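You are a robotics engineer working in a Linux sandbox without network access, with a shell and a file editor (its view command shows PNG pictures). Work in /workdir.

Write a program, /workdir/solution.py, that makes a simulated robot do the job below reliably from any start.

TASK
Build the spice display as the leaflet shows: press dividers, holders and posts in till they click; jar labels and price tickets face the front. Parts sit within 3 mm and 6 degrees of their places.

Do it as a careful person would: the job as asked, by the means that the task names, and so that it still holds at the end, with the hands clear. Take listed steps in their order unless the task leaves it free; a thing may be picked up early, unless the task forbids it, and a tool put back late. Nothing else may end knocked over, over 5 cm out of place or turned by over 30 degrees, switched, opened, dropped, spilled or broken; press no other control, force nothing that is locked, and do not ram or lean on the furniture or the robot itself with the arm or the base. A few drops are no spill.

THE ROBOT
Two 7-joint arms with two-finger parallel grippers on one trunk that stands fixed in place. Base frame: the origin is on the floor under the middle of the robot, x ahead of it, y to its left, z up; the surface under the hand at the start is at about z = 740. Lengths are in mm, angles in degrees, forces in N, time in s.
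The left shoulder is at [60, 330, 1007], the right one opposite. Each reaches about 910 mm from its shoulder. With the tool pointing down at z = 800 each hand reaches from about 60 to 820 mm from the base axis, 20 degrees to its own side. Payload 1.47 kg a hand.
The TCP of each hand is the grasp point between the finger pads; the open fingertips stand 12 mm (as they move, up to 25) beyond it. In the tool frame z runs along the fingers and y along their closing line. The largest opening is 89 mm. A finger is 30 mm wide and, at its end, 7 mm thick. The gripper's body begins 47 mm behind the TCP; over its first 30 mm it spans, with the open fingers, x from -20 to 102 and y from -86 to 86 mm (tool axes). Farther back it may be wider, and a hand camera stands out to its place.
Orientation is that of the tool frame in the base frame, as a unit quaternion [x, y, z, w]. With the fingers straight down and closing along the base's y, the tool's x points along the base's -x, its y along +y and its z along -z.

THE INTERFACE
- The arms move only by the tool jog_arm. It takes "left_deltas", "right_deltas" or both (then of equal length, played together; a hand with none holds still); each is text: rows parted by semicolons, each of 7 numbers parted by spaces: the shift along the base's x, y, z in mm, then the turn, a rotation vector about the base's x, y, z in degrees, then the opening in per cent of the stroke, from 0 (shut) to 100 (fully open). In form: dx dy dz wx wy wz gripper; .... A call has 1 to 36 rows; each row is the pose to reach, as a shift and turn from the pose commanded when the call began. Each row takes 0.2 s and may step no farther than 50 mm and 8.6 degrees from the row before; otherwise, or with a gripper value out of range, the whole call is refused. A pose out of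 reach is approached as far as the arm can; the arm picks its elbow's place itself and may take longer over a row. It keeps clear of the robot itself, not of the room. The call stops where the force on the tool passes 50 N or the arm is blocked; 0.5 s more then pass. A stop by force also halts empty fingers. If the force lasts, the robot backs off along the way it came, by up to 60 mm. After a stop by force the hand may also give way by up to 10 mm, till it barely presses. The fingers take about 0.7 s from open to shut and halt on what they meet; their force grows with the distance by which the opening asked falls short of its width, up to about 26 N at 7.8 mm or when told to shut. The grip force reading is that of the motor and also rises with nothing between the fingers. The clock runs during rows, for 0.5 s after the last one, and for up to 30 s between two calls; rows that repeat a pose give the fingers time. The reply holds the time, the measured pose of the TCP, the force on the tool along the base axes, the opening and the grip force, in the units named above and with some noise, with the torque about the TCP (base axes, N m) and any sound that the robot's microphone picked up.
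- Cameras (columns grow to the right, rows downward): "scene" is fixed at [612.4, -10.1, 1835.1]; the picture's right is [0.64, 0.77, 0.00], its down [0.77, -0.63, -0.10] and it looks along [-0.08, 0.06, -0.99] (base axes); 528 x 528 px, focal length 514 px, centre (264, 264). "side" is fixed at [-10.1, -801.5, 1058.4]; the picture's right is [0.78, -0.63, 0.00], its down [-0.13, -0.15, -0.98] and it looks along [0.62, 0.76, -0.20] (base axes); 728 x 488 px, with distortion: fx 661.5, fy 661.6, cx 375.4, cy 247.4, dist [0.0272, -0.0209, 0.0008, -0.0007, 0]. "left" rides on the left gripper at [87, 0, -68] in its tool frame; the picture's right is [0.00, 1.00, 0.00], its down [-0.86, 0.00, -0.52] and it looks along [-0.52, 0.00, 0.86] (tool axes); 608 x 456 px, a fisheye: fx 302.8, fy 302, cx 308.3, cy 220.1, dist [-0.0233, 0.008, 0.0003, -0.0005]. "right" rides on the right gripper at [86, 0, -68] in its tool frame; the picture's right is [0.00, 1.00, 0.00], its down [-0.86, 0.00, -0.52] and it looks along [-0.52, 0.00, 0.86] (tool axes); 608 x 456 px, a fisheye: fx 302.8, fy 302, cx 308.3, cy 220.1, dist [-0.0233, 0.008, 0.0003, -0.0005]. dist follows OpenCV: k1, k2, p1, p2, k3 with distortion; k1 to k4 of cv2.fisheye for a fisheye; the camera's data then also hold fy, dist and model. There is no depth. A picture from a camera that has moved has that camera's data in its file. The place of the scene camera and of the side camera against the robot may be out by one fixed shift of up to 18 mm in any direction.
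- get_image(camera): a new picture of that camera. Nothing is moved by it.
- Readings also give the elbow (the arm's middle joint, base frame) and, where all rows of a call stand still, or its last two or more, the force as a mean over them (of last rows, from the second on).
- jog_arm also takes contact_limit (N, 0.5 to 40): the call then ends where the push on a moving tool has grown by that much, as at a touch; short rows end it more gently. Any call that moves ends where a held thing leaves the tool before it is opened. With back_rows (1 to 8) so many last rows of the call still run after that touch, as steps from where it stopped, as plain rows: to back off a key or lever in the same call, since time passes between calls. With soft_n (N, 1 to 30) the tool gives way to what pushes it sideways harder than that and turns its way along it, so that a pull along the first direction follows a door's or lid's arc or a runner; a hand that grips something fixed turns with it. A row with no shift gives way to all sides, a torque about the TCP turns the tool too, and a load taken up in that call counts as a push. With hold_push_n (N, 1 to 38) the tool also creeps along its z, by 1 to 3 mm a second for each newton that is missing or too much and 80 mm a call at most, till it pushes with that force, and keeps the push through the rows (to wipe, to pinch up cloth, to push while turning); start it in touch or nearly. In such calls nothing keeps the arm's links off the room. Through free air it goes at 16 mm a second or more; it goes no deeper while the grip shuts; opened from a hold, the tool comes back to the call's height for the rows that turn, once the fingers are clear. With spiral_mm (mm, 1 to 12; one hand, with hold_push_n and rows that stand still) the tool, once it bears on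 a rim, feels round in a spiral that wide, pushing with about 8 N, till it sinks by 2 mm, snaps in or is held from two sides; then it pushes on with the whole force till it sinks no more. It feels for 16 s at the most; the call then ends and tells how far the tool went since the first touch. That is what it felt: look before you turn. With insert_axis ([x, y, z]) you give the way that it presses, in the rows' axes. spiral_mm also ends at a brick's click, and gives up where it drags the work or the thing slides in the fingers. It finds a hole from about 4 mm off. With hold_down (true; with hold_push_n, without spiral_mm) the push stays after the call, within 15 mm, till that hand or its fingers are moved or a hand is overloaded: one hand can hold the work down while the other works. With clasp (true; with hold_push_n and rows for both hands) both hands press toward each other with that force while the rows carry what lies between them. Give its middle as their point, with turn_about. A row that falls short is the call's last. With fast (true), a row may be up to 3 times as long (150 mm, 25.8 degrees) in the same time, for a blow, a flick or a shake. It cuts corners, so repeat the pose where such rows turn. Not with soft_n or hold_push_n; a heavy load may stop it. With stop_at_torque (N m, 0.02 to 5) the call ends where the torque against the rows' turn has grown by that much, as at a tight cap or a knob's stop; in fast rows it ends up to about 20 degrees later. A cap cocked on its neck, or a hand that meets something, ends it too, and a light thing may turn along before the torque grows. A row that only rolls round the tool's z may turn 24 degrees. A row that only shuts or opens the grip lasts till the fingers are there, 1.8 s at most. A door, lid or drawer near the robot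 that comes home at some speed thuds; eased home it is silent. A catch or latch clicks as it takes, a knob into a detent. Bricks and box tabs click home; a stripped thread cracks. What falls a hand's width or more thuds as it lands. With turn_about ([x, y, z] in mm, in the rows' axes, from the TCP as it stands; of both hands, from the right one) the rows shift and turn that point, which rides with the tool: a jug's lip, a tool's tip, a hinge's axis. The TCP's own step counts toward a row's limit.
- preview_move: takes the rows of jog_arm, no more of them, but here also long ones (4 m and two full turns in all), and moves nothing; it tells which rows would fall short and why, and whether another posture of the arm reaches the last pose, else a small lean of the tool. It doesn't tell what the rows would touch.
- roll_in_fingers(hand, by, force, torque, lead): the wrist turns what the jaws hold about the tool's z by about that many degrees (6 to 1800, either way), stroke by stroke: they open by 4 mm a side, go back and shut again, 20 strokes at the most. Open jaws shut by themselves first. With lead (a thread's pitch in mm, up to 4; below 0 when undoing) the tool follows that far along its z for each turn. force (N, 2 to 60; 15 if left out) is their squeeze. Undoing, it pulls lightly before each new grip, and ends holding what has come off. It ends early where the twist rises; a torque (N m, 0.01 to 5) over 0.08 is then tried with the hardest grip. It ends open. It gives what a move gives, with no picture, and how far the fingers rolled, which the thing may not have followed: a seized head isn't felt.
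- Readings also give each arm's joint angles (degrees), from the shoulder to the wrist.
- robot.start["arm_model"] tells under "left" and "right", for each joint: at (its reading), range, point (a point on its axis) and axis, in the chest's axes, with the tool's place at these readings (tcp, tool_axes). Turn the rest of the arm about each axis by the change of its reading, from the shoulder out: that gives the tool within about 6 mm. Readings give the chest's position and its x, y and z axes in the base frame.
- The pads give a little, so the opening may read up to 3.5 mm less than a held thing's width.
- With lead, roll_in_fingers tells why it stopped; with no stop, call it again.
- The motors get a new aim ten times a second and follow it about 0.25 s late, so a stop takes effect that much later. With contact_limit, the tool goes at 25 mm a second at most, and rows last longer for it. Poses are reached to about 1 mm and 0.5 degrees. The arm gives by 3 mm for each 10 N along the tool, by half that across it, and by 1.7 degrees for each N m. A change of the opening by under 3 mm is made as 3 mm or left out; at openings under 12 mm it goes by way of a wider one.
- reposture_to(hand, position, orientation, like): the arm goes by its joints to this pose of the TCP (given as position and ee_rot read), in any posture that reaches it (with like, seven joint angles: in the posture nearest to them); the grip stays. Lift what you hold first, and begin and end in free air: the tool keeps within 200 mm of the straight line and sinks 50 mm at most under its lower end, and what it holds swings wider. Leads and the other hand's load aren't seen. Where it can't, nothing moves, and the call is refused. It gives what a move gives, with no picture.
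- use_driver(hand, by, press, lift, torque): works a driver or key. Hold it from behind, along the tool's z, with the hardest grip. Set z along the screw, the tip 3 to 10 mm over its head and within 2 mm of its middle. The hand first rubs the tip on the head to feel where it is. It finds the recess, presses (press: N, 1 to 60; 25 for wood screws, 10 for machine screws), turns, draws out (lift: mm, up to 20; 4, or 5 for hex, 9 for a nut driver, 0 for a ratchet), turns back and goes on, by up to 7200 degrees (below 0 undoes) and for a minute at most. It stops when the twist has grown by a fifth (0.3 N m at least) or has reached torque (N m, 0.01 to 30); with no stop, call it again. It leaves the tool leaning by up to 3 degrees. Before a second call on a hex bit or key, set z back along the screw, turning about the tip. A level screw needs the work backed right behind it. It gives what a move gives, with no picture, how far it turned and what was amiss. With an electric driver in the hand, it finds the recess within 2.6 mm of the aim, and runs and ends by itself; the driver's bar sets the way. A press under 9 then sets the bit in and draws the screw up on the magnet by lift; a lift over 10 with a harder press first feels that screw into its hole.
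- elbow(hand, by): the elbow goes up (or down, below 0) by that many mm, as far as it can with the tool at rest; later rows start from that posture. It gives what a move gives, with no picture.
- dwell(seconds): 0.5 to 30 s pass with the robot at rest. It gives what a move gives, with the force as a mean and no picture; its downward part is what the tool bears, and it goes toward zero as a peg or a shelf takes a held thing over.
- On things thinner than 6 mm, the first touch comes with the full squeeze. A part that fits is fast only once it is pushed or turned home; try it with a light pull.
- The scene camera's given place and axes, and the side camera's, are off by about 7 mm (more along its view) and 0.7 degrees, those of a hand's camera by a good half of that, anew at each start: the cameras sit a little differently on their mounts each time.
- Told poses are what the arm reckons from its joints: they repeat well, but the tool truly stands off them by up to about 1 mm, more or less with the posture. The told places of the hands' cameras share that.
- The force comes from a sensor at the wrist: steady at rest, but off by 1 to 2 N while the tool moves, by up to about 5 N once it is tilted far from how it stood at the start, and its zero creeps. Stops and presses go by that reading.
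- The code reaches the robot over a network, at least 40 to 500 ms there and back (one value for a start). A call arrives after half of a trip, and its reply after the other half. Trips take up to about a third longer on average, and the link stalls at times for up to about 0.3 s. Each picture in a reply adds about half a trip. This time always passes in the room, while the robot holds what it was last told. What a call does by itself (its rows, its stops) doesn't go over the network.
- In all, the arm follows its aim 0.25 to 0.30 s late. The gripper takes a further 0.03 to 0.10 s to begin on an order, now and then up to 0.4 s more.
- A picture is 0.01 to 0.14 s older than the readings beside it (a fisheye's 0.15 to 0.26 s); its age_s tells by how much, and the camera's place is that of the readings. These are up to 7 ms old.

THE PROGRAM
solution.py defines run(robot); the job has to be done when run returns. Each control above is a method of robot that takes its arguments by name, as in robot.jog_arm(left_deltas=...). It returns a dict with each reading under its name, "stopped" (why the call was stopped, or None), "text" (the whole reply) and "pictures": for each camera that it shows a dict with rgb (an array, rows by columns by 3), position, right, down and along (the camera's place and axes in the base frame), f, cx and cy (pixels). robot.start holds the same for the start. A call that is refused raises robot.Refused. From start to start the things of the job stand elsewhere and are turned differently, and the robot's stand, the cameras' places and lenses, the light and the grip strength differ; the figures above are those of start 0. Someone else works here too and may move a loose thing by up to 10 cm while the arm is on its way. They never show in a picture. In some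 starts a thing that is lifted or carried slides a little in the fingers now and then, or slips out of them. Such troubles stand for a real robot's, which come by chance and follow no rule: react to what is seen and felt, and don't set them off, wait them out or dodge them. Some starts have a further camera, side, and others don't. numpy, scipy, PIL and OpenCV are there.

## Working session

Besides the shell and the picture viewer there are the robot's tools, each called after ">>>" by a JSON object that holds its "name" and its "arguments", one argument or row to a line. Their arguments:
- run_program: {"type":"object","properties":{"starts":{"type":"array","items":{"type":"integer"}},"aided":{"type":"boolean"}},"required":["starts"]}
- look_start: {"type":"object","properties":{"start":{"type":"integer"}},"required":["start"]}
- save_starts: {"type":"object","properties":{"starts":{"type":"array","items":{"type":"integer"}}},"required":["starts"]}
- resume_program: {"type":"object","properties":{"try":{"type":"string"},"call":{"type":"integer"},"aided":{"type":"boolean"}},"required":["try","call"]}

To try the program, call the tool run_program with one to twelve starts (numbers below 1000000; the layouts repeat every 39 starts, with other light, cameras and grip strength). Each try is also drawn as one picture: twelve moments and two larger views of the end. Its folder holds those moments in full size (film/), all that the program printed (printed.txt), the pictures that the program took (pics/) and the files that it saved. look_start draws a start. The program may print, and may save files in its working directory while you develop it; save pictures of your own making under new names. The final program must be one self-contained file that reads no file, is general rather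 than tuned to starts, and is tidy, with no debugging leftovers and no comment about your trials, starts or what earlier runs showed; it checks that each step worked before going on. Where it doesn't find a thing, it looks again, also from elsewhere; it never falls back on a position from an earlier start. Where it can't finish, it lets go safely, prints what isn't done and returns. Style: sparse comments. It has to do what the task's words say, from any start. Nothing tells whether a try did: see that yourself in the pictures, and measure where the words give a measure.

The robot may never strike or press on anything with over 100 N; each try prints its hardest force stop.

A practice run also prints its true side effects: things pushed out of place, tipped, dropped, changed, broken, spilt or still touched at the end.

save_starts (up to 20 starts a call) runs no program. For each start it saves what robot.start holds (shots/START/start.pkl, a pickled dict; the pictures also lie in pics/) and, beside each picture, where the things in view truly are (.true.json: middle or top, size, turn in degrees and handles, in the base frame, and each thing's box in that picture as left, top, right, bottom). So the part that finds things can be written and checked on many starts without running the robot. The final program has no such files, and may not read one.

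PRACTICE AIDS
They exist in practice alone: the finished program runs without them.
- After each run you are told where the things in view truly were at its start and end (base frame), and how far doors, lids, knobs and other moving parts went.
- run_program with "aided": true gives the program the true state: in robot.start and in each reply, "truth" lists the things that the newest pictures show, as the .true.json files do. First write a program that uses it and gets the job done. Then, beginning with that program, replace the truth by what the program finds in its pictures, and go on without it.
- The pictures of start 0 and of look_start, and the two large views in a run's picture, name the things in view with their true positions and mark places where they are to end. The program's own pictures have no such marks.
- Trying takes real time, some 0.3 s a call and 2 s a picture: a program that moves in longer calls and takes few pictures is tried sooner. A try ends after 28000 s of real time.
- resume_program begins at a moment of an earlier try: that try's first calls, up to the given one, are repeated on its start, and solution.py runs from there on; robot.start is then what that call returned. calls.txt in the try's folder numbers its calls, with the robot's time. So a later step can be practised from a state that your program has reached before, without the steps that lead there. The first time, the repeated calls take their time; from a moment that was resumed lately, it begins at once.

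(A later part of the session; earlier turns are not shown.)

```bash
cd /workdir; cat src/e_look.py src/d_plan.py
```

```text
# ---------------------------------------------------------------- keeping track of things

ZONE = Shape([box((-200, 170), 480, (-18, 140)), Prism([(0, 120), (0, 400), (330, 400), (330, 250)], -400, 400, axis=1)], 50)
MAT_SLOTS = {'divider': MAT_DIVIDERS, 'post': MAT_POSTS, 'holder': MAT_HOLDERS, 'ticket': MAT_TICKETS}
SURE = {'post': .7, 'ticket': .9, 'jar': .88}


class Scene(Rig):
    """Finds the things on the table and keeps their poses up to date."""

    def __init__(self, robot):
        super().__init__(robot)
        self.base = self.lanes = None
        self.mats = {}
        self.parts = [Thing('jar', colour=c) for c in COLOURS for _ in JAR_ROWS] + [Thing('sign')]
        self.parts += [Thing(kind) for kind in PRESSED for _ in MAT_SLOTS[kind]] + [Thing('ticket', colour=c) for c in COLOURS]
        self.things += self.parts

    def known(self, but=None):
        return [t for t in self.things if t.pose is not None and t is not but and t.kind != 'zone']

    def nearest_arms(self, point):
        return sorted((arm for arm in self.arms if not arm.held), key=lambda arm: norm(arm.shoulder - point))

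    def overview(self):
        view = View(self.picture('scene'))
        view.blockers = [body for arm in self.arms for body in arm.bodies()]
        note('look', self, view)  #dev
        return view

    def find_base(self):
        """A view that shows the base's holes, and the base's rough pose."""
        for arm in self.arms:
            arm.park()
        looks = [self.overview] + [functools.partial(arm.watch, np.array([x, y * arm.outward, self.table]), [180], 70, 400)
                                   for x, y in ((550, 0), (700, 100), (450, 250)) for arm in self.arms]
        for look in looks:
            if view := look():
                count, T = match_holes(view, self.table + TABLE_TO_BASE)
                if count > 8:
                    return view, T
        raise Trouble('the base was not found')

    def survey(self):
        first, T = self.find_base()
        self.base, zone = Thing('base', T), Thing('zone', pose(T[:3, 3]), shape=ZONE)
        self.things += [self.base, zone]
        first.white = plate_colour([first], T)
        rough = sorted(find_mats([first], self.base, self.table), key=lambda M: -M[1, 3])
        if len(rough) < 2:
            rough = [T @ flat(-20, y, TABLE_TO_MAT - TABLE_TO_BASE) for y in (300, -300)]
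        plate, sides = [], []
        for arm, M in zip(self.arms, rough):
            own = np.degrees(np.arctan2(*(arm.shoulder - T[:3, 3])[1::-1]))
            plate.append([view for aim, azimuth, elevation, distance in (
                ((0, 0, 0), own, 45, 290), ((-30, 40, 0), own - 80, 70, 250), ((0, -50, 0), own, 88, 230),
                ((-30, -40, 0), own + 80, 70, 250), ((-20, 50, 0), 180, 55, 250))
                if (view := arm.watch(moved(T, aim), [azimuth], elevation, distance, stray=30, fresh=True))])
            sides.append([view for aim, azimuth, elevation, distance in (
                ((30, 0, 0), -90 * arm.outward, 65, 270), ((0, 0, 0), 180, 45, 300), ((0, 0, 0), 180, 75, 330),
                ((40, 60 * arm.outward, 0), 90 * arm.outward, 65, 270))
                if (view := arm.watch(moved(M, aim), [azimuth], elevation, distance, fresh=True))])
            arm.park()
        self.base.pose, mounts, counts = calibrate(plate, T)
        if min(counts) < 3:
            raise Trouble('the hand cameras did not see the base well enough')
        self.table = self.base.pose[2, 3] - TABLE_TO_BASE
        for arm, mount, near, far in zip(self.arms, mounts, plate, sides):
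            arm.mount, arm.white = mount, plate_colour(near, self.base.pose)
            for view in near + far:
                view.pose, view.white = view.anchor @ mount, arm.white
        first.pose = shifted(first.pose, (self.base.pose - T)[:3, 3])
        self.lay_out(first, sum(plate, []), sides)
        self.things.remove(zone)

    def lay_out(self, first, plate, sides):
        """Finds the mats, the leaflet and the parts in the survey's views."""
        mats = find_mats([first] + sum(sides, []), self.base, self.table)
        if len(mats) < 2:
            raise Trouble('the two mats were not found')
        views = {id(M): max(sides, key=lambda side: -norm(side[0].eye - M[:3, 3])) for M in mats}
        warmth = lambda M: sum(level_map(seen := views[id(M)], [likeness(v, c) for v in seen], M[:3, 3] + 84 * Z, 130, 5)[0].sum()
                               for c in ('red', 'yellow'))
        for kind, M in zip(('parts mat', 'jar mat'), sorted(mats, key=warmth)):
            mat = self.mats[kind] = Thing(kind, M)
            mat.views = views[id(M)]
            mat.pose = fit(mat, mat.views, self.known(), (6, 6, 0, 0, 0, 2))[0]
            self.things.append(mat)
        leaflet, met = find_leaflet([first] + plate[::2], self.known(), self.base, self.table)
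        self.things.append(leaflet)
        self.lanes = lane_colours(leaflet, plate, self.known(leaflet))
        for azimuth, arm in itertools.product((0, 25), self.arms):
            if not self.lanes and (view := arm.watch(moved(leaflet.pose, (20, -105, 40)), [yaw_of(leaflet.pose) + 180 + azimuth], 40, 280)):
                leaflet.pose = find_leaflet([first, view], self.known(leaflet), self.base, self.table)[0].pose
                self.lanes = lane_colours(leaflet, [view], self.known(leaflet))
        if not self.lanes:
            raise Trouble("the leaflet's plan could not be read")
        for part in self.parts:
            mat = self.mats['jar mat' if part.colour else 'parts mat']
            part.last, others = mat.pose[:3, 3], self.known()
            for slot in MAT_SLOTS.get(part.kind, ()):
                if all(norm(t.pose[:3, 3] - moved(mat.pose, slot)) > 10 for t in others if t in self.parts):
                    seen = Sighting(Blotch(part, mat.views, others), others, mat.pose @ pose(slot), (1, 1, .3, .3, .3, 1))
                    if seen.worth > (.75 if part.colour else .5) and (not part.colour or seen.share > 0):
                        part.pose, part.views = seen.pose, list(mat.views)
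                        break
            if part.pose is None:
                self.spot(part, mat.views, part.last, 320)
        for part in self.parts:
            if part.pose is None:
                self.hunt(part)
        note('layout', *[f'\n{t} {ps(t.pose)}' for t in self.things])  #dev

    def spot(self, part, views, centre, reach):
        found = search(part, views, self.known(part), self.table, centre, reach)
        if found and found.worth > SURE.get(part.kind, .85):
            part.pose, part.views = found.pose, list(views)
            self.read_print(part)
            note('found', part, part.pose, found.worth)  #dev
            return True
        return False

    def hunt(self, part):
        """Looks for a lost part from several sides, near where it last was and then farther off."""
        part.pose, views = None, []
        places = [part.last] + [t.pose[:3, 3] + (0, y, 0) for t in (*self.mats.values(), self.base) for y in (110, -110)]
        for centre in sorted(places, key=lambda place: norm(place - part.last)):
            centre = np.r_[centre[:2], self.table + 20]
            for azimuth, elevation in ((180, 80), (90, 55), (-90, 55), (180, 45)):
                for arm in self.nearest_arms(centre):
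                    if view := arm.watch(centre, [azimuth], elevation, 280, fresh=True):
                        views = views[-2:] + [view]
                        break
                if len(views) > 1 and self.spot(part, views, centre, 220):
                    return self.review(views, part)
        raise Trouble(f'the {part} was not found')

    def read_print(self, part):
        """Turns the part's pose to match its label or print, and tells whether that is beyond doubt."""
        others = self.known(part)
        if part.kind == 'jar':
            part.pose, margin = facing_label(part, part.pose, part.views, others)
        elif part.kind in ('ticket', 'sign'):
            part.pose, margin = upright_print(part, part.pose, part.views, others)
        else:
            return True
        note('print', part, part.pose, margin, [view.id for view in part.views])  #dev
        return margin > CLEAR

    def study(self, part):
        """Takes further looks till the part's label or print is beyond doubt."""
        for i in range(4):
            if self.read_print(part):
                return
            lying = abs(part.pose[2, 2]) < .7
            normal = heading(180 + (LABEL * (-1) ** i if part.kind == 'jar' else 180 * (i % 2)))
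            points = normal * (part.shape.hi[0] + 3) + np.linspace(.3, .6, 4)[:, None] * part.shape.hi * Z
            azimuth = np.degrees(np.arctan2(*(part.pose[:3, :3] @ normal)[1::-1]))
            for arm in self.nearest_arms(part.centre)[:1]:
                view = (arm.watch(part.centre, [azimuth], 75, 200, 90, True) if lying
                        else arm.watch(part.centre, [azimuth], 42, 200, 45, True, part, points))
                if view and not self.confirm(part, view):
                    self.hunt(part)

    def confirm(self, part, view):
        """Corrects a resting part's pose by a new view, or finds where it has been moved; tells whether it was found."""
        others, part.last, spread = self.known(part), part.centre, (2, 2, .3, .3, .3, 2.5)
        seen = Sighting(Blotch(part, [view], others), others, part.pose, spread)
        if seen.worth > SURE.get(part.kind, .85) - .15 and norm(moved(seen.pose, part.shape.centre) - part.last) < 4:
            part.views = part.views + [view]
            part.pose = Sighting(Blotch(part, part.views[-3:], others), others, seen.pose, spread).pose
            return True
        return self.spot(part, [view], part.last, 130)

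    def review(self, views, but=None):
        """Looks again for the loose parts that these views do not show where they were."""
        for part in self.parts:
            if part.pose is None or part is but or part.placed or any(part is arm.held for arm in self.arms):
                continue
            near = [view for view in views if norm(view.eye - part.centre) < 330 and view.inside(view.project(part.centre), 25)]
            if near and part.kind != 'post' and Blotch(part, near, self.known(part)).share(part.pose) < -.1:
                note('gone', part, part.pose)  #dev
                part.last, before = part.centre, (part.pose, part.views)
                if self.spot(part, near, part.last, 130) and norm(part.centre - part.last) < 7:
                    part.pose, part.views = before

    def anchor(self, views):
        """Follows the base, which lies loose, then shifts each camera till the base falls where its picture shows it."""
        base, others = self.base, self.known(self.base)
        riders = [t for t in self.parts if t.placed and t.kind in ('divider', 'post')]
        for spread in ((1, 1, 0, 0, 0, .5), (4, 4, 0, 0, 0, 2.5), (12, 12, 0, 0, 0, 6)):
            T, met, length = fit(base, views, others, spread, riders=riders)
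            if met > .5 and length > 100:
                for part in self.parts:
                    if part.placed:
                        part.pose = T @ inv(base.pose) @ part.pose
                base.pose = T
                break
        note('base', base.pose, met, length)  #dev
        for view in views:
            T, met, length = fit(base, [view], others, (.6, .6, .6, 0, 0, 0), riders=riders)
            if met > .45 and length > 100:
                view.sag = (base.pose - T)[:3, 3]
                view.pose = shifted(view.pose, view.sag)
        return views


# ---------------------------------------------------------------- grasps

# For each part: the closing line, the width along it, and points for the pads,
# each with how far the fingertips go past it and a cost.
PINCHES = {
    'divider': [(Y, 5, [((0, 0, 30), 10, 0), ((0, 0, 30), 4, 2), ((32, 0, 26), 10, 2), ((-32, 0, 26), 10, 2)]),
                (Z, 40, [((0, 0, 20), 3, 4)])],
    'post': [(heading(a), 13, [((0, 0, 98), 12, 0)] + [((0, 0, z), 4.5, 2 + abs(z - 60) / 30) for z in (60, 90, 30, 112, 6)])
             for a in range(0, 180, 30)],
    'holder': [(X, 9, [((0, 0, 13), 8, 0), ((0, 0, 16), 5, .4)]),
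               (Y, 52, [((0, 0, z), 4, 3 + abs(z - 10) / 6) for z in (10, 17, 3, 24, -4)])],
    'ticket': [(X, 2, [((0, 0, 31), 6, 0), ((0, 0, 33), 3, .5)] + [((0, y, z), 4, 4) for y in (-17, 17) for z in (5, 20)]),
               (Y, 44, [((0, 0, 14), -.6, 6)]), (Z, 36, [((0, 0, 17.8), -.6, 7)])],
    'jar': [(heading(a), 46, [((0, 0, 76), 9, 0), ((0, 0, 79), 4.5, 1), ((0, 0, 36), 10, 3)]) for a in range(0, 180, 15)]
           + [(heading(a), 46, [(s * heading(a + 90) + 76 * Z, 9, .5) for s in (8, -8)]) for a in (45, 135)],
    'sign': [(X, 12, [((0, y, 42), 12, abs(y) / 30) for y in (0, 45, -45)]),
             (Z, 55, [((0, y, 27.5), 6, 3 + abs(y) / 45) for y in (0, 45, -45)])],
}
TURNS = {'divider': (0, 180), 'holder': (0, 180), 'sign': (0, 180), 'post': range(0, 360, 30)}
HOVER = 30


def apart(a, b, within=12.0):
    return min(a.distance(moved(b.pose, b.shape.points), within), b.distance(moved(a.pose, a.shape.points), within))


def hand_at(T, gap):
    return Thing('hand', T, shape=gripper(round(gap)))


def backed(T, distance):
    return shifted(T, -distance * T[:3, 2])


class Grasp:
    """A way to hold a part: the pose of the tool in the part's frame."""

    def __init__(self, kind, tcp, width, cost=0.0):
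        self.kind, self.tcp, self.width, self.cost = kind, tcp, width, cost

    def possible(self):
        return apart(hand_at(self.tcp, self.width + 2), Thing(self.kind, np.eye(4))) > .3


@functools.cache
def grasps(kind):
    found = []
    for axis, width, points in PINCHES[kind]:
        for (point, past, cost), degrees, s in itertools.product(points, range(0, 360, 15), (1, -1)):
            approach = turn(axis, degrees) @ (X if axis[2] else -Z)
            R = np.c_[np.cross(s * axis, approach), s * axis, approach]
            found.append(Grasp(kind, pose(point + approach * (past - fingertip(width)), R), width, cost))
    return found


class Stance:
    """An arm holding a part, by a grasp, where the part rests or is to rest."""

    def __init__(self, arm, grasp, where, placing):
        self.arm, self.grasp, self.where, self.placing = arm, grasp, where, placing
        self.tcp = where @ grasp.tcp
        self.tilt = angle(self.tcp[:3, 2], -Z)
        self.way = unit(Z - self.tcp[:3, 1] * self.tcp[2, 1])
        facing = np.arctan2(-self.tcp[0, 1], self.tcp[1, 1]) - np.arctan2(*(self.tcp[:3, 3] - arm.shoulder)[1::-1])
        self.twist = wrap(np.degrees(facing) - 180)
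        stretch = max(norm(self.tcp[:3, 3] - 247 * self.tcp[:3, 2] - arm.shoulder) - 660, 0)
        self.cost = (grasp.cost / 2 + (self.tilt / (22 if placing else 32)) ** 2 + (self.twist / 170) ** 4 + (stretch / 55) ** 2
                     + (not placing) * max(-arm.outward * self.tcp[1, 3], 0) / 100)
        self.gap = self.extra = None

    def hover(self):
        """The tool's pose with the fingertips above the part's top."""
        top = moved(self.where, SHAPES[self.grasp.kind].corners)[:, 2].max()
        return shifted(self.tcp, self.way * (top + HOVER - moved(self.tcp, gripper(round(self.gap)).corners)[:, 2].min()))

    def judge(self, obstacles):
        """Picks the opening to come or leave with, and returns the further cost of tight room; inf if it can't be done."""
        if self.extra is None:
            self.extra = self.tightness(obstacles)
        return self.extra

    def tightness(self, obstacles):
        arm, width = self.arm, self.grasp.width
        if norm(self.tcp[:3, 3] - 247 * self.tcp[:3, 2] - arm.shoulder) > 725 or not self.grasp.possible:
            return np.inf
        near = [t for t in obstacles if norm(t.centre - self.tcp[:3, 3]) < t.shape.radius + 260]
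        if (least := self.spare(self.tcp, width + 1, near)) < 0:
            return np.inf
        for h in (0, 90):
            if (q := arm.posture(shifted(self.tcp, h * self.way))) is None or arm.link_room(q, obstacles) < AMPLE:
                return np.inf
        for cost, more in enumerate((16, 11, 7, 4) if self.placing else (26, 18, 12, 8, 5)):
            self.gap = min(max(width + more, 13), 88)
            if min(self.spare(shifted(self.tcp, h * self.way), self.gap, near) for h in (0, 12, 30, 55, 85)) >= min(more / 8, 2):
                return (.15 if self.placing else .35) * cost + .1 * max(5 - least, 0)
        return np.inf

    def spare(self, T, gap, obstacles):
        """Room beyond the least that the fingers need, and that the rest of the hand needs."""
        hand = hand_at(T, gap)
        points, fingers = moved(T, hand.shape.points), hand.shape.points[:, 2] > fingertip(gap) - 43
        floors = [t for t in obstacles if t.kind in FLOORS]
        if self.arm.rig.room(points[fingers], floors, 2) < 1.2:
            return -1.0
        spare = self.arm.rig.room(points[~fingers], obstacles, 11) - 5
        for thing in obstacles:
            if thing not in floors and norm(thing.centre - T[:3, 3]) < thing.shape.radius + 90 and spare >= 0:
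                spare = min(spare, apart(hand, thing) - 1)
        return spare


def cheapest(options, obstacles, count=1):
    """Of (cost, stances) options, those few that cost least once their stances are judged."""
    best = []
    for cost, stances in sorted(options, key=lambda option: option[0]):
        if len(best) >= count and cost >= best[count - 1][0]:
            break
        for stance in sorted(stances, key=lambda s: s.extra is None):
            if (cost := cost + stance.judge(obstacles)) == np.inf:
                break
        else:
            best = sorted(best + [(cost, stances)], key=lambda option: option[0])
    return best[:count]


def meeting(give, take, obstacles):
    """A pose in free air at which the part can pass from one grasp to the other, with its cost; None if there is none."""
    a, b = give.grasp.tcp, take.grasp.tcp
    if not 25 < angle(a[:3, 2], b[:3, 2]) < 125:
        return None
    room = min(apart(hand_at(backed(U, d), one.grasp.width + 16), hand_at(V, two.grasp.width), 15)
               for U, V, one, two in ((b, a, take, give), (a, b, give, take)) for d in (0, 20, 45))
    if room < 4:
        return None
    down, across = unit(a[:3, 2] + b[:3, 2]), unit(a[:3, 2] - b[:3, 2])
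    middle = (give.arm.shoulder + take.arm.shoulder) / 2
    level = Rotation.align_vectors([-Z, unit(take.arm.shoulder - give.arm.shoulder)], [down, across])[0].as_matrix()
    choices = itertools.product((0, 25, -25, 50, -50), (0, 20, -20), (380, 460, 320), (-110, -60, -10))
    for spin, lean, x, z in sorted(choices, key=lambda c: abs(c[0]) / 25 + abs(c[1]) / 20 + abs(c[2] - 380) / 60 + (c[3] + 110) / 70)[:45]:
        R = turn(Z, spin) @ turn(X, lean) @ level
        M = pose(middle + (x, 0, z) - R @ (a + b)[:3, 3] / 2, R)
        poses = [(s.arm, backed(M @ s.grasp.tcp, d)) for s in (give, take) for d in (0, 55)]
        if all(arm.rig.room(moved(T, gripper(60).points), obstacles, 25) >= 25 and arm.posture(T) is not None for arm, T in poses):
            return M, (15 - room) / 8 + (abs(spin) + abs(lean)) / 60
    return None


class Plan:
    """How a part gets to its goal: taken up by one stance, set down by another, between hands at meet if they differ."""

    def __init__(self, cost, pick, place, meet=None):
        self.cost, self.pick, self.place, self.meet = cost, pick, place, meet


def plan(arms, part, goals, obstacles, holding=None):
    """The best plan to bring the part to one of the goals, or None. holding: the stance of an arm that has it already."""
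    goals = [goal @ flat(0, 0, 0, yaw) for goal in goals for yaw in TURNS.get(part.kind, (0,))]
    places_by = lambda arm, grasp: [s for goal in goals if goal[2, :3] @ grasp.tcp[:3, 2] < -.62 for s in [Stance(arm, grasp, goal, True)]]
    if holding:
        picks = [holding]
    elif any(apart(Thing(part.kind, shifted(part.pose, h * Z)), t) < 0 for h in (10, 25, 45) for t in obstacles if t.kind in PINCHES):
        return None
    else:
        picks = [Stance(arm, grasp, part.pose, False) for grasp in grasps(part.kind) for arm in arms
                 if part.pose[2, :3] @ grasp.tcp[:3, 2] < -.48 and abs(part.pose[2, :3] @ grasp.tcp[:3, 1]) < .5]
    direct = cheapest([(pick.cost + place.cost + abs(pick.twist - place.twist) / 200, (pick, place))
                       for pick in picks for place in places_by(pick.arm, pick.grasp)], obstacles)
    plans = [Plan(cost, *stances) for cost, stances in direct]
    for arm in arms:
        if plans and min(p.cost for p in plans) < 6:
            break
        gives = cheapest([(s.cost, (s,)) for s in picks if s.arm is arm], obstacles, 24)
        takes = gives and cheapest([(s.cost, (s,)) for grasp in grasps(part.kind) for s in places_by(arm.other, grasp)], obstacles, 24)
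        for cost, give, take in sorted(((a + b + 4, give, take) for a, (give,) in gives for b, (take,) in takes), key=lambda o: o[0]):
            if plans and cost >= min(p.cost for p in plans) - .5:
                break
            if met := meeting(give, take, obstacles):
                plans.append(Plan(cost + met[1], give, take, met[0]))
    return min(plans, key=lambda p: p.cost, default=None)
```

```bash
cd /workdir; cat src/c_arms.py
```

```text
# ---------------------------------------------------------------- arms

CAMERA = np.array([86.4, 0, -68])
STROKE = 88.8
LINK_RADII, AMPLE, ARMS_APART = (65, 62, 50, 44), 8, 28
LINK_SHAPES = [Shape([rod(r, -.6 * r, length)], 40) for r, length in zip(LINK_RADII, (330, 380, 150, 20))]
COLUMN = Shape([rod(75, -270, 75)], 40)


class Slipped(Trouble):
    """The part that an arm held has left the fingers."""

    def __init__(self, arm):
        super().__init__(f'the {arm.held} slipped out of the fingers')
        self.arm = arm


def eased(length, top):
    """Fractions of a way, one a row, with steps that grow to top and shrink again."""
    n = 1
    while (steps := np.minimum(np.minimum(np.arange(1, n + 1), np.arange(n, 0, -1)) / 3, 1)).sum() * top < length:
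        n += 1
    return np.cumsum(steps) / steps.sum()


def same(a, b):
    return norm((a - b)[:3, 3]) < .3 and norm(rotvec(a @ inv(b))) < .2


def glide(a, b, laps=0, step=40.0):
    """Poses along the line from a to b; laps adds whole turns about the vertical."""
    relative = b[:3, :3] @ a[:3, :3].T
    twist = yaw_of(relative)
    swing = rotvec(relative @ turn(Z, -twist))
    twist += 360 * laps
    shift = b[:3, 3] - a[:3, 3]
    rows = max(norm(shift) / step, np.hypot(twist, norm(swing)) / 7.8)
    return [pose(a[:3, 3] + t * shift, turn(swing, t) @ turn(Z, t * twist) @ a[:3, :3]) for t in eased(rows, 1)]


class Arm:
    def __init__(self, rig, side):
        self.rig, self.side = rig, side
        start = rig.robot.start
        model = start['arm_model'][side]
        chest = pose(start['chest position'], np.array(start['chest axes']).T)
        self.zero, self.limits = np.radians(model['at']), np.radians(model['range'])
        self.pivots, self.axes = moved(chest, model['point']), unit(np.array(model['axis']) @ chest[:3, :3].T)
        self.tool = chest @ pose(model['tcp'], Rotation.from_matrix(np.array(model['tool_axes']).T).as_matrix())
        self.cross = np.array([np.cross(np.eye(3), a) for a in self.axes])
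        self.square = self.cross @ self.cross
        self.shoulder = self.pivots[1]
        self.outward = np.sign(self.shoulder[1])
        self.home = pose(self.shoulder + (440, 70 * self.outward, 10), tool_axes(180))
        self.column = Thing('column', pose(self.shoulder), shape=COLUMN)
        self.opening, self.barred = 100.0, []
        self.aim = self.held = self.grip = self.width = self.mount = None
        self.white, self.sag = np.full(3, 170.0), np.zeros(3)

    def read(self, reply):
        value = lambda name: np.array(reply[f'{self.side}_{name}'], float)
        self.pose = pose(value('position'), Rotation.from_quat(value('ee_rot')).as_matrix())
        self.q, self.gap = np.radians(value('joint angles')), float(value('finger_gap'))
        self.force = value('contact_force')
        if self.aim is None:
            self.aim = self.pose
        if self.held:
            self.held.pose = self.pose @ self.grip

    @property
    def other(self):
        return next(arm for arm in self.rig.arms if arm is not self)

    # Kinematics

    def forward(self, q):
        d = (q - self.zero)[:, None, None]
        steps = np.eye(3) + np.sin(d) * self.cross + (1 - np.cos(d)) * self.square
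        R, t, pivots, axes = np.eye(3), np.zeros(3), np.empty((7, 3)), np.empty((7, 3))
        for i in range(7):
            pivots[i], axes[i] = R @ self.pivots[i] + t, R @ self.axes[i]
            R = R @ steps[i]
            t = pivots[i] - R @ self.pivots[i]
        return pose(t, R) @ self.tool, pivots, axes

    def solve(self, goal, q, upright=False):
        """Joint angles for the pose by least motion from q, as the controller finds them, or None."""
        for _ in range(25 if upright else 8):
            T, pivots, axes = self.forward(q)
            M = goal[:3, :3] @ T[:3, :3].T
            error = np.r_[(goal[:3, 3] - T[:3, 3]) / 300, (M - M.T)[[2, 0, 1], [1, 2, 0]] / 2]
            if norm(error) < 1.5e-3:
                return q
            J = np.r_[np.cross(axes, T[:3, 3] - pivots).T / 300, axes.T]
            J[:, 2] *= .3 if upright else 1
            step = J.T @ np.linalg.solve(J @ J.T + 1e-4 * np.eye(6), error)
            step[2] *= .3 if upright else 1
            q = q + step * min(1, .45 / abs(step).max())
        return None

    def slack(self, q):
        """Degrees to spare from the joints' limits, the stretched elbow and the straight wrist."""
        inside = np.minimum(q - self.limits[:, 0], self.limits[:, 1] - q).min()
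        return min(np.degrees(inside), 2 * (np.degrees(q[3]) - 38), np.degrees(q[5]))

    def posture(self, goal):
        """An elbow-up posture that reaches the pose with ease; None if there is none or the arm has lately failed to get there."""
        for T in self.barred:
            if norm((T - goal)[:2, 3]) < 35 and angle(T[:3, 2], goal[:3, 2]) < 8 and angle(T[:3, 0], goal[:3, 0]) < 40:
                return None
        wrist = goal[:3, 3] - 247 * goal[:3, 2] - self.shoulder
        if norm(wrist) > 725 or norm(wrist[:2]) < 170:
            return None
        q = np.radians([0, 20, 0, 95, 0, 65, 0])
        q[0] = np.arctan2(wrist[1], wrist[0]) * self.axes[0, 2]
        T, _, axes = self.forward(q)
        q[6] = np.radians(yaw_of(T[:3, :3].T @ goal[:3, :3])) * np.sign(axes[6] @ T[:3, 2])
        q = self.solve(goal, q, upright=True)
        if q is not None:
            q[6] = np.radians(wrap(np.degrees(q[6])))
        return q if q is not None and self.slack(q) > 14 else None

    def joints(self, q):
        T, pivots, _ = self.forward(q)
        return np.r_[pivots[[1, 3, 4, 6]], [T[:3, 3] - 160 * T[:3, 2]]]

    def bodies(self, camera=True):
        """The hand and the links as things."""
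        joints = self.joints(self.q)
        things = [Thing('hand', self.pose, shape=gripper(round(self.gap), camera))]
        for a, b, shape in zip(joints, joints[1:], LINK_SHAPES):
            R = Rotation.align_vectors([b - a], [Z])[0].as_matrix()
            things.append(Thing('link', pose(a, R), shape=shape))
        return things

    # Clearance

    def link_room(self, q, obstacles):
        """How far the links keep from the obstacles, up to ample."""
        joints = self.joints(q)
        lines = [np.linspace(a, b, int(norm(b - a) // 40) + 2) for a, b in zip(joints, joints[1:])]
        links = [t for t in obstacles if t.shape in LINK_SHAPES[:3]]
        return min([self.rig.room(line, obstacles, r + AMPLE) - r for line, r in zip(lines, LINK_RADII)]
                   + [t.distance(line, r + ARMS_APART + AMPLE) - r - ARMS_APART for line, r in zip(lines[:3], LINK_RADII) for t in links])

    def room(self, T, obstacles, within):
        """How far the hand and its load keep from the obstacles at that pose."""
        points = gripper(round(self.gap), True).points
        if self.held:
            points = np.r_[points, moved(self.grip, self.held.shape.points)]
        return self.rig.room(moved(T, points), obstacles + [self.column, self.other.column], within)

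    def obstacles(self):
        return [t for t in self.rig.things if t.pose is not None and t is not self.held] + self.other.bodies()

    def route(self, goal, margin=14):
        """The poses of the lowest way up, across and down to the goal that the arm can follow, or None."""
        obstacles, start = self.obstacles(), self.aim
        margins = (min(self.room(start, obstacles, 5), 5) - 1, margin, min(self.room(goal, obstacles, 5), 5) - 1)
        level = lambda T, z: shifted(T, max(z - T[2, 3], 0) * Z)
        lowest = min(start[2, 3], goal[2, 3])
        if not self.held and norm((goal - start)[:2, 3]) > 60:
            lowest = max(lowest, self.rig.table + 135)
        for draw, rise, laps in itertools.product((0, 70, 160), (0, 15, 30, 50, 75, 105, 140, 190, 250), (0, 1, -1)):
            z = lowest + rise
            a, b = level(start, z), level(goal, z)
            if abs(yaw_of(b[:3, :3] @ a[:3, :3].T) + 360 * laps) > 350:
                continue
            across = glide(a, b, laps, 25 if draw else 40)
            for t, T in zip(np.linspace(0, 1, len(across) + 1)[1:], across):
                T[:2, 3] += draw * np.sin(np.pi * t) * unit((self.shoulder - T[:3, 3])[:2])
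            legs = [glide(start, a, step=20), across, glide(b, goal, step=20)]
            if self.passable(legs, margins, obstacles):
                return [T for leg, first in zip(legs, (start, a, b)) if not same(first, leg[-1]) for T in leg + leg[-1:]]
        return None

    def passable(self, legs, margins, obstacles):
        if any(self.room(leg[-1], obstacles, max(margins)) < max(margins) for leg in legs[:-1]):
            return False
        q, postures, least = self.q, [], min(5, self.slack(self.q) - .5)
        for T in itertools.chain(*legs):
            q = self.solve(T, q)
            if q is None or self.slack(q) < least:
                return False
            postures.append(q)
        before = self.pose
        for leg, margin in zip(legs, margins):
            for T in leg:
                if any(self.room(U, obstacles, margin + 1) < margin for U in (T, shifted(T, (before - T)[:3, 3] / 2))):
                    return False
                before = T
        least = self.link_room(self.q, obstacles) - 2
        return all(self.link_room(q, obstacles) >= least for q in postures[::-2])

    # Motion

    def jog(self, poses, **options):
        """Plays the poses; tells whether a touch ended it."""
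        rows = [np.r_[T[:3, 3] - self.aim[:3, 3], rotvec(T[:3, :3] @ self.aim[:3, :3].T), self.opening] for T in poses]
        text = ';'.join(' '.join(f'{v:.3f}' for v in row) for row in rows)
        stopped = self.rig.call('jog_arm', **{f'{self.side}_deltas': text}, **options)['stopped']
        # The arm comes to rest up to a millimetre off its aim, so the aim is only eased toward the reading.
        off, turned = (self.pose - poses[-1])[:3, 3], rotvec(self.pose @ inv(poses[-1]))
        self.aim = self.pose
        if not stopped and norm(off) < 1.8 and norm(turned) < 1.2:
            self.aim = pose(poses[-1][:3, 3] + off / 4, turn(turned, .25) @ poses[-1][:3, :3])
        elif not stopped and 'contact_limit' in options and norm(self.force) > 7:
            self.aim = poses[-1]
            return self.jog([self.pose] * 2) or True
        if self.held and ('left the tool' in (stopped or '') or self.gap < self.width - 5):
            raise Slipped(self)
        if stopped and not options:
            raise Trouble(stopped)
        return bool(stopped)

    def follow(self, poses):
        while poses:
            n = next((i for i, T in enumerate(poses[:36]) if norm(rotvec(T @ inv(self.aim))) > 170), 36)
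            part, poses = poses[:n], poses[n:]
            self.jog(part)
            if norm(part[-1][:3, 3] - self.pose[:3, 3]) > 15:
                raise Trouble(f'the {self.side} arm fell short')

    def line(self, goal, step=20.0):
        if not same(self.aim, goal):
            self.follow(glide(self.aim, goal, step=step) + [goal])

    def feel(self, way, force, speed):
        """Moves by that vector, at most speed mm a row, till the push has grown by force."""
        n = int(np.clip(np.ceil(norm(way) / speed), 1, 35))
        return self.jog([shifted(self.aim, way * i / n) for i in [*range(1, n + 1), n]], contact_limit=force)

    def set_gap(self, gap, rows=1):
        self.opening = float(np.clip(100 * gap / STROKE, 0, 100))
        self.jog([self.aim] * rows)

    def straighten(self):
        """Brings the elbow back over the arm's line; the tool may sway, so this needs free air."""
        like = self.posture(self.pose)
        if like is not None and abs(like - self.q).max() > np.radians(20):
            self.rig.call('reposture_to', hand=self.side, position=self.pose[:3, 3].tolist(), like=np.degrees(like).tolist(),
                          orientation=Rotation.from_matrix(self.pose[:3, :3]).as_quat().tolist())
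            self.aim = self.pose

    def tidy(self):
        if self.held or abs(self.q[2]) < np.radians(45):
            return
        like = self.posture(self.pose)
        if like is None or abs(like - self.q).max() > np.radians(80) or self.room(self.pose, self.obstacles(), 60) < 60:
            self.park()
        else:
            self.straighten()

    def travel(self, goal):
        if not self.other.held and norm((goal - self.other.pose)[:2, 3]) < 125:
            self.other.park()
        self.tidy()
        way = self.route(goal)
        for arm in (self.other, self):
            if way is None and not arm.parked() and (arm is self or not arm.held):
                arm.park()
                way = self.route(goal)
        try:
            if (way := way if way is not None else self.route(goal, 8)) is None:
                raise Trouble(f'the {self.side} arm has no free way')
            self.follow(way)
        except Trouble as trouble:
            self.barred += [goal] * (not isinstance(trouble, Slipped))
            raise

    def parked(self):
        return norm(self.pose[:3, 3] - self.home[:3, 3]) < 20

    def go_home(self):
        for goal in (self.home, pose(self.home[:3, 3], self.pose[:3, :3])):
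            if (way := self.route(goal)) is not None:
                self.follow(way)
                self.straighten()
                return True
        return False

    def back_off(self):
        """Moves a little in whichever direction gains most room; tells whether any was free."""
        obstacles = self.obstacles()
        margin = min(self.room(self.aim, obstacles, 5), 5) - 1
        goals = [shifted(self.aim, 70 * unit(d)) for d in itertools.product((0, -1, 1), (self.outward, 0), (1, 0, -1)) if any(d)]
        free = [T for T in goals if self.passable([glide(self.aim, T, step=15)], [margin], obstacles)]
        if free:
            self.line(max(free, key=lambda T: self.room(T, obstacles, 50) - norm((T - self.home)[:3, 3]) / 3))
        return bool(free)

    def park(self):
        for _ in range(4):
            if self.go_home():
                return
            if (self.other.held or self.other.parked() or not self.other.go_home()) and not self.back_off():
                break
        raise Trouble(f'the {self.side} arm has no free way home')

    # Camera

    def look(self):
        view = View(self.rig.picture(self.side))
        view.anchor = pose(self.pose[:3, 3], view.pose[:3, :3])
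        if self.mount is None:
            self.mount = inv(view.anchor) @ view.pose
        view.pose, view.white = view.anchor @ self.mount, self.white
        view.blockers = self.bodies(camera=False) + self.other.bodies()
        note('look', self, view)  #dev
        return view

    def viewpoint(self, target, azimuth, elevation, distance, lean):
        """The tool pose that puts the camera on that side of the target, the fingers leaning toward it."""
        eye = target + distance * (np.cos(np.radians(elevation)) * heading(azimuth) + np.sin(np.radians(elevation)) * Z)
        R = tool_axes(azimuth + 180, lean)
        return pose(eye - R @ CAMERA, R)

    def watch(self, target, azimuths, elevation=55, distance=230, stray=60, fresh=False, part=None, points=None):
        """Looks at the target from as near to one of the azimuths as is free and shows those points of the part."""
        @functools.cache
        def misplaced(*eye):
            d = eye - target
            off = min(abs(wrap(np.degrees(np.arctan2(d[1], d[0])) - a)) for a in azimuths) * (elevation < 85)
            hidden = 1 - unhidden(np.array(eye), moved(part.pose, points), solid).mean() if part else 0
            return off / 15 + 9 * (off > stray + 1) + abs(90 - angle(d, Z) - elevation) / 8 + abs(norm(d) - distance) / 40 + 9 * hidden

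        def misfit(T):
            eye = moved(T, CAMERA)
            return misplaced(*eye.round()) + (angle(target - eye, T[:3, :3] @ (-.42, 0, .91)) / 20) ** 2

        self.tidy()
        obstacles, tries = self.obstacles(), 0
        solid = [t for t in obstacles if t.kind != 'zone' and t is not part]
        obstacles += [Thing(t.kind, shifted(t.pose, h * Z), shape=t.shape) for t in self.other.bodies() for h in (-20, 45)]
        options = [] if fresh else [(misfit(self.pose) - 1.2, self.pose)]
        for centre, da, de, dd, aim in itertools.product(azimuths, range(-stray, stray + 1, 15), (0, -10, 12, 25),
                                                         (0, 45, 100), (10, 25, 40)):
            lean = 90 - (elevation + de) - aim
            if elevation + de <= 90 and -30 <= lean <= 50:
                T = self.viewpoint(target, centre + da, elevation + de, distance + dd, lean)
                options.append((misfit(T) + abs(da) / 60 + abs(lean) / 40 + norm(rotvec(T @ inv(self.pose))) / 150, T))
        for cost, T in sorted(options, key=lambda option: option[0]):
            if cost > 15 or tries == 12:
                break
            q = self.q if T is self.pose else self.posture(T)
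            if q is None or self.room(T, obstacles, 16) < (8 if T is self.pose else 16) or self.link_room(q, obstacles) < AMPLE:
                continue
            if T is self.pose:
                return self.look()
            if (way := self.route(T)) is not None:
                with contextlib.suppress(Trouble):
                    self.follow(way)
                    return self.look()
            tries += 1
            if tries == 3 and not self.parked() and self.go_home():
                return self.watch(target, azimuths, elevation, distance, stray, True, part, points)
        return None


class Rig:
    """The robot and what is known of the things round it."""

    def __init__(self, robot):
        self.robot, self.things, self.table, self.clicks = robot, [], 740.0, 0
        self.arms = [Arm(self, side) for side in ('left', 'right')]
        for arm in self.arms:
            arm.read(robot.start)

    def call(self, control, **arguments):
        try:
            reply = getattr(self.robot, control)(**arguments)
        except self.robot.Refused as refusal:
            raise Trouble(f'{control} was refused: {refusal}')
        for arm in self.arms:
            arm.read(reply)
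        self.clicks += sum('snap' in line or 'click' in line for line in reply['text'].split('\n') if 'heard' in line)
        note('call', self, control, arguments, reply)  #dev
        return reply

    def picture(self, camera):
        return self.robot.get_image(camera=camera)['pictures'][camera]

    def room(self, points, obstacles, within):
        lo, hi = points.min(0), points.max(0)
        least = min(within, lo[2] - self.table)
        for thing in obstacles:
            centre = thing.centre
            if norm(centre - np.clip(centre, lo, hi)) < thing.shape.radius + within:
                least = min(least, thing.distance(points, within))
        return least
```

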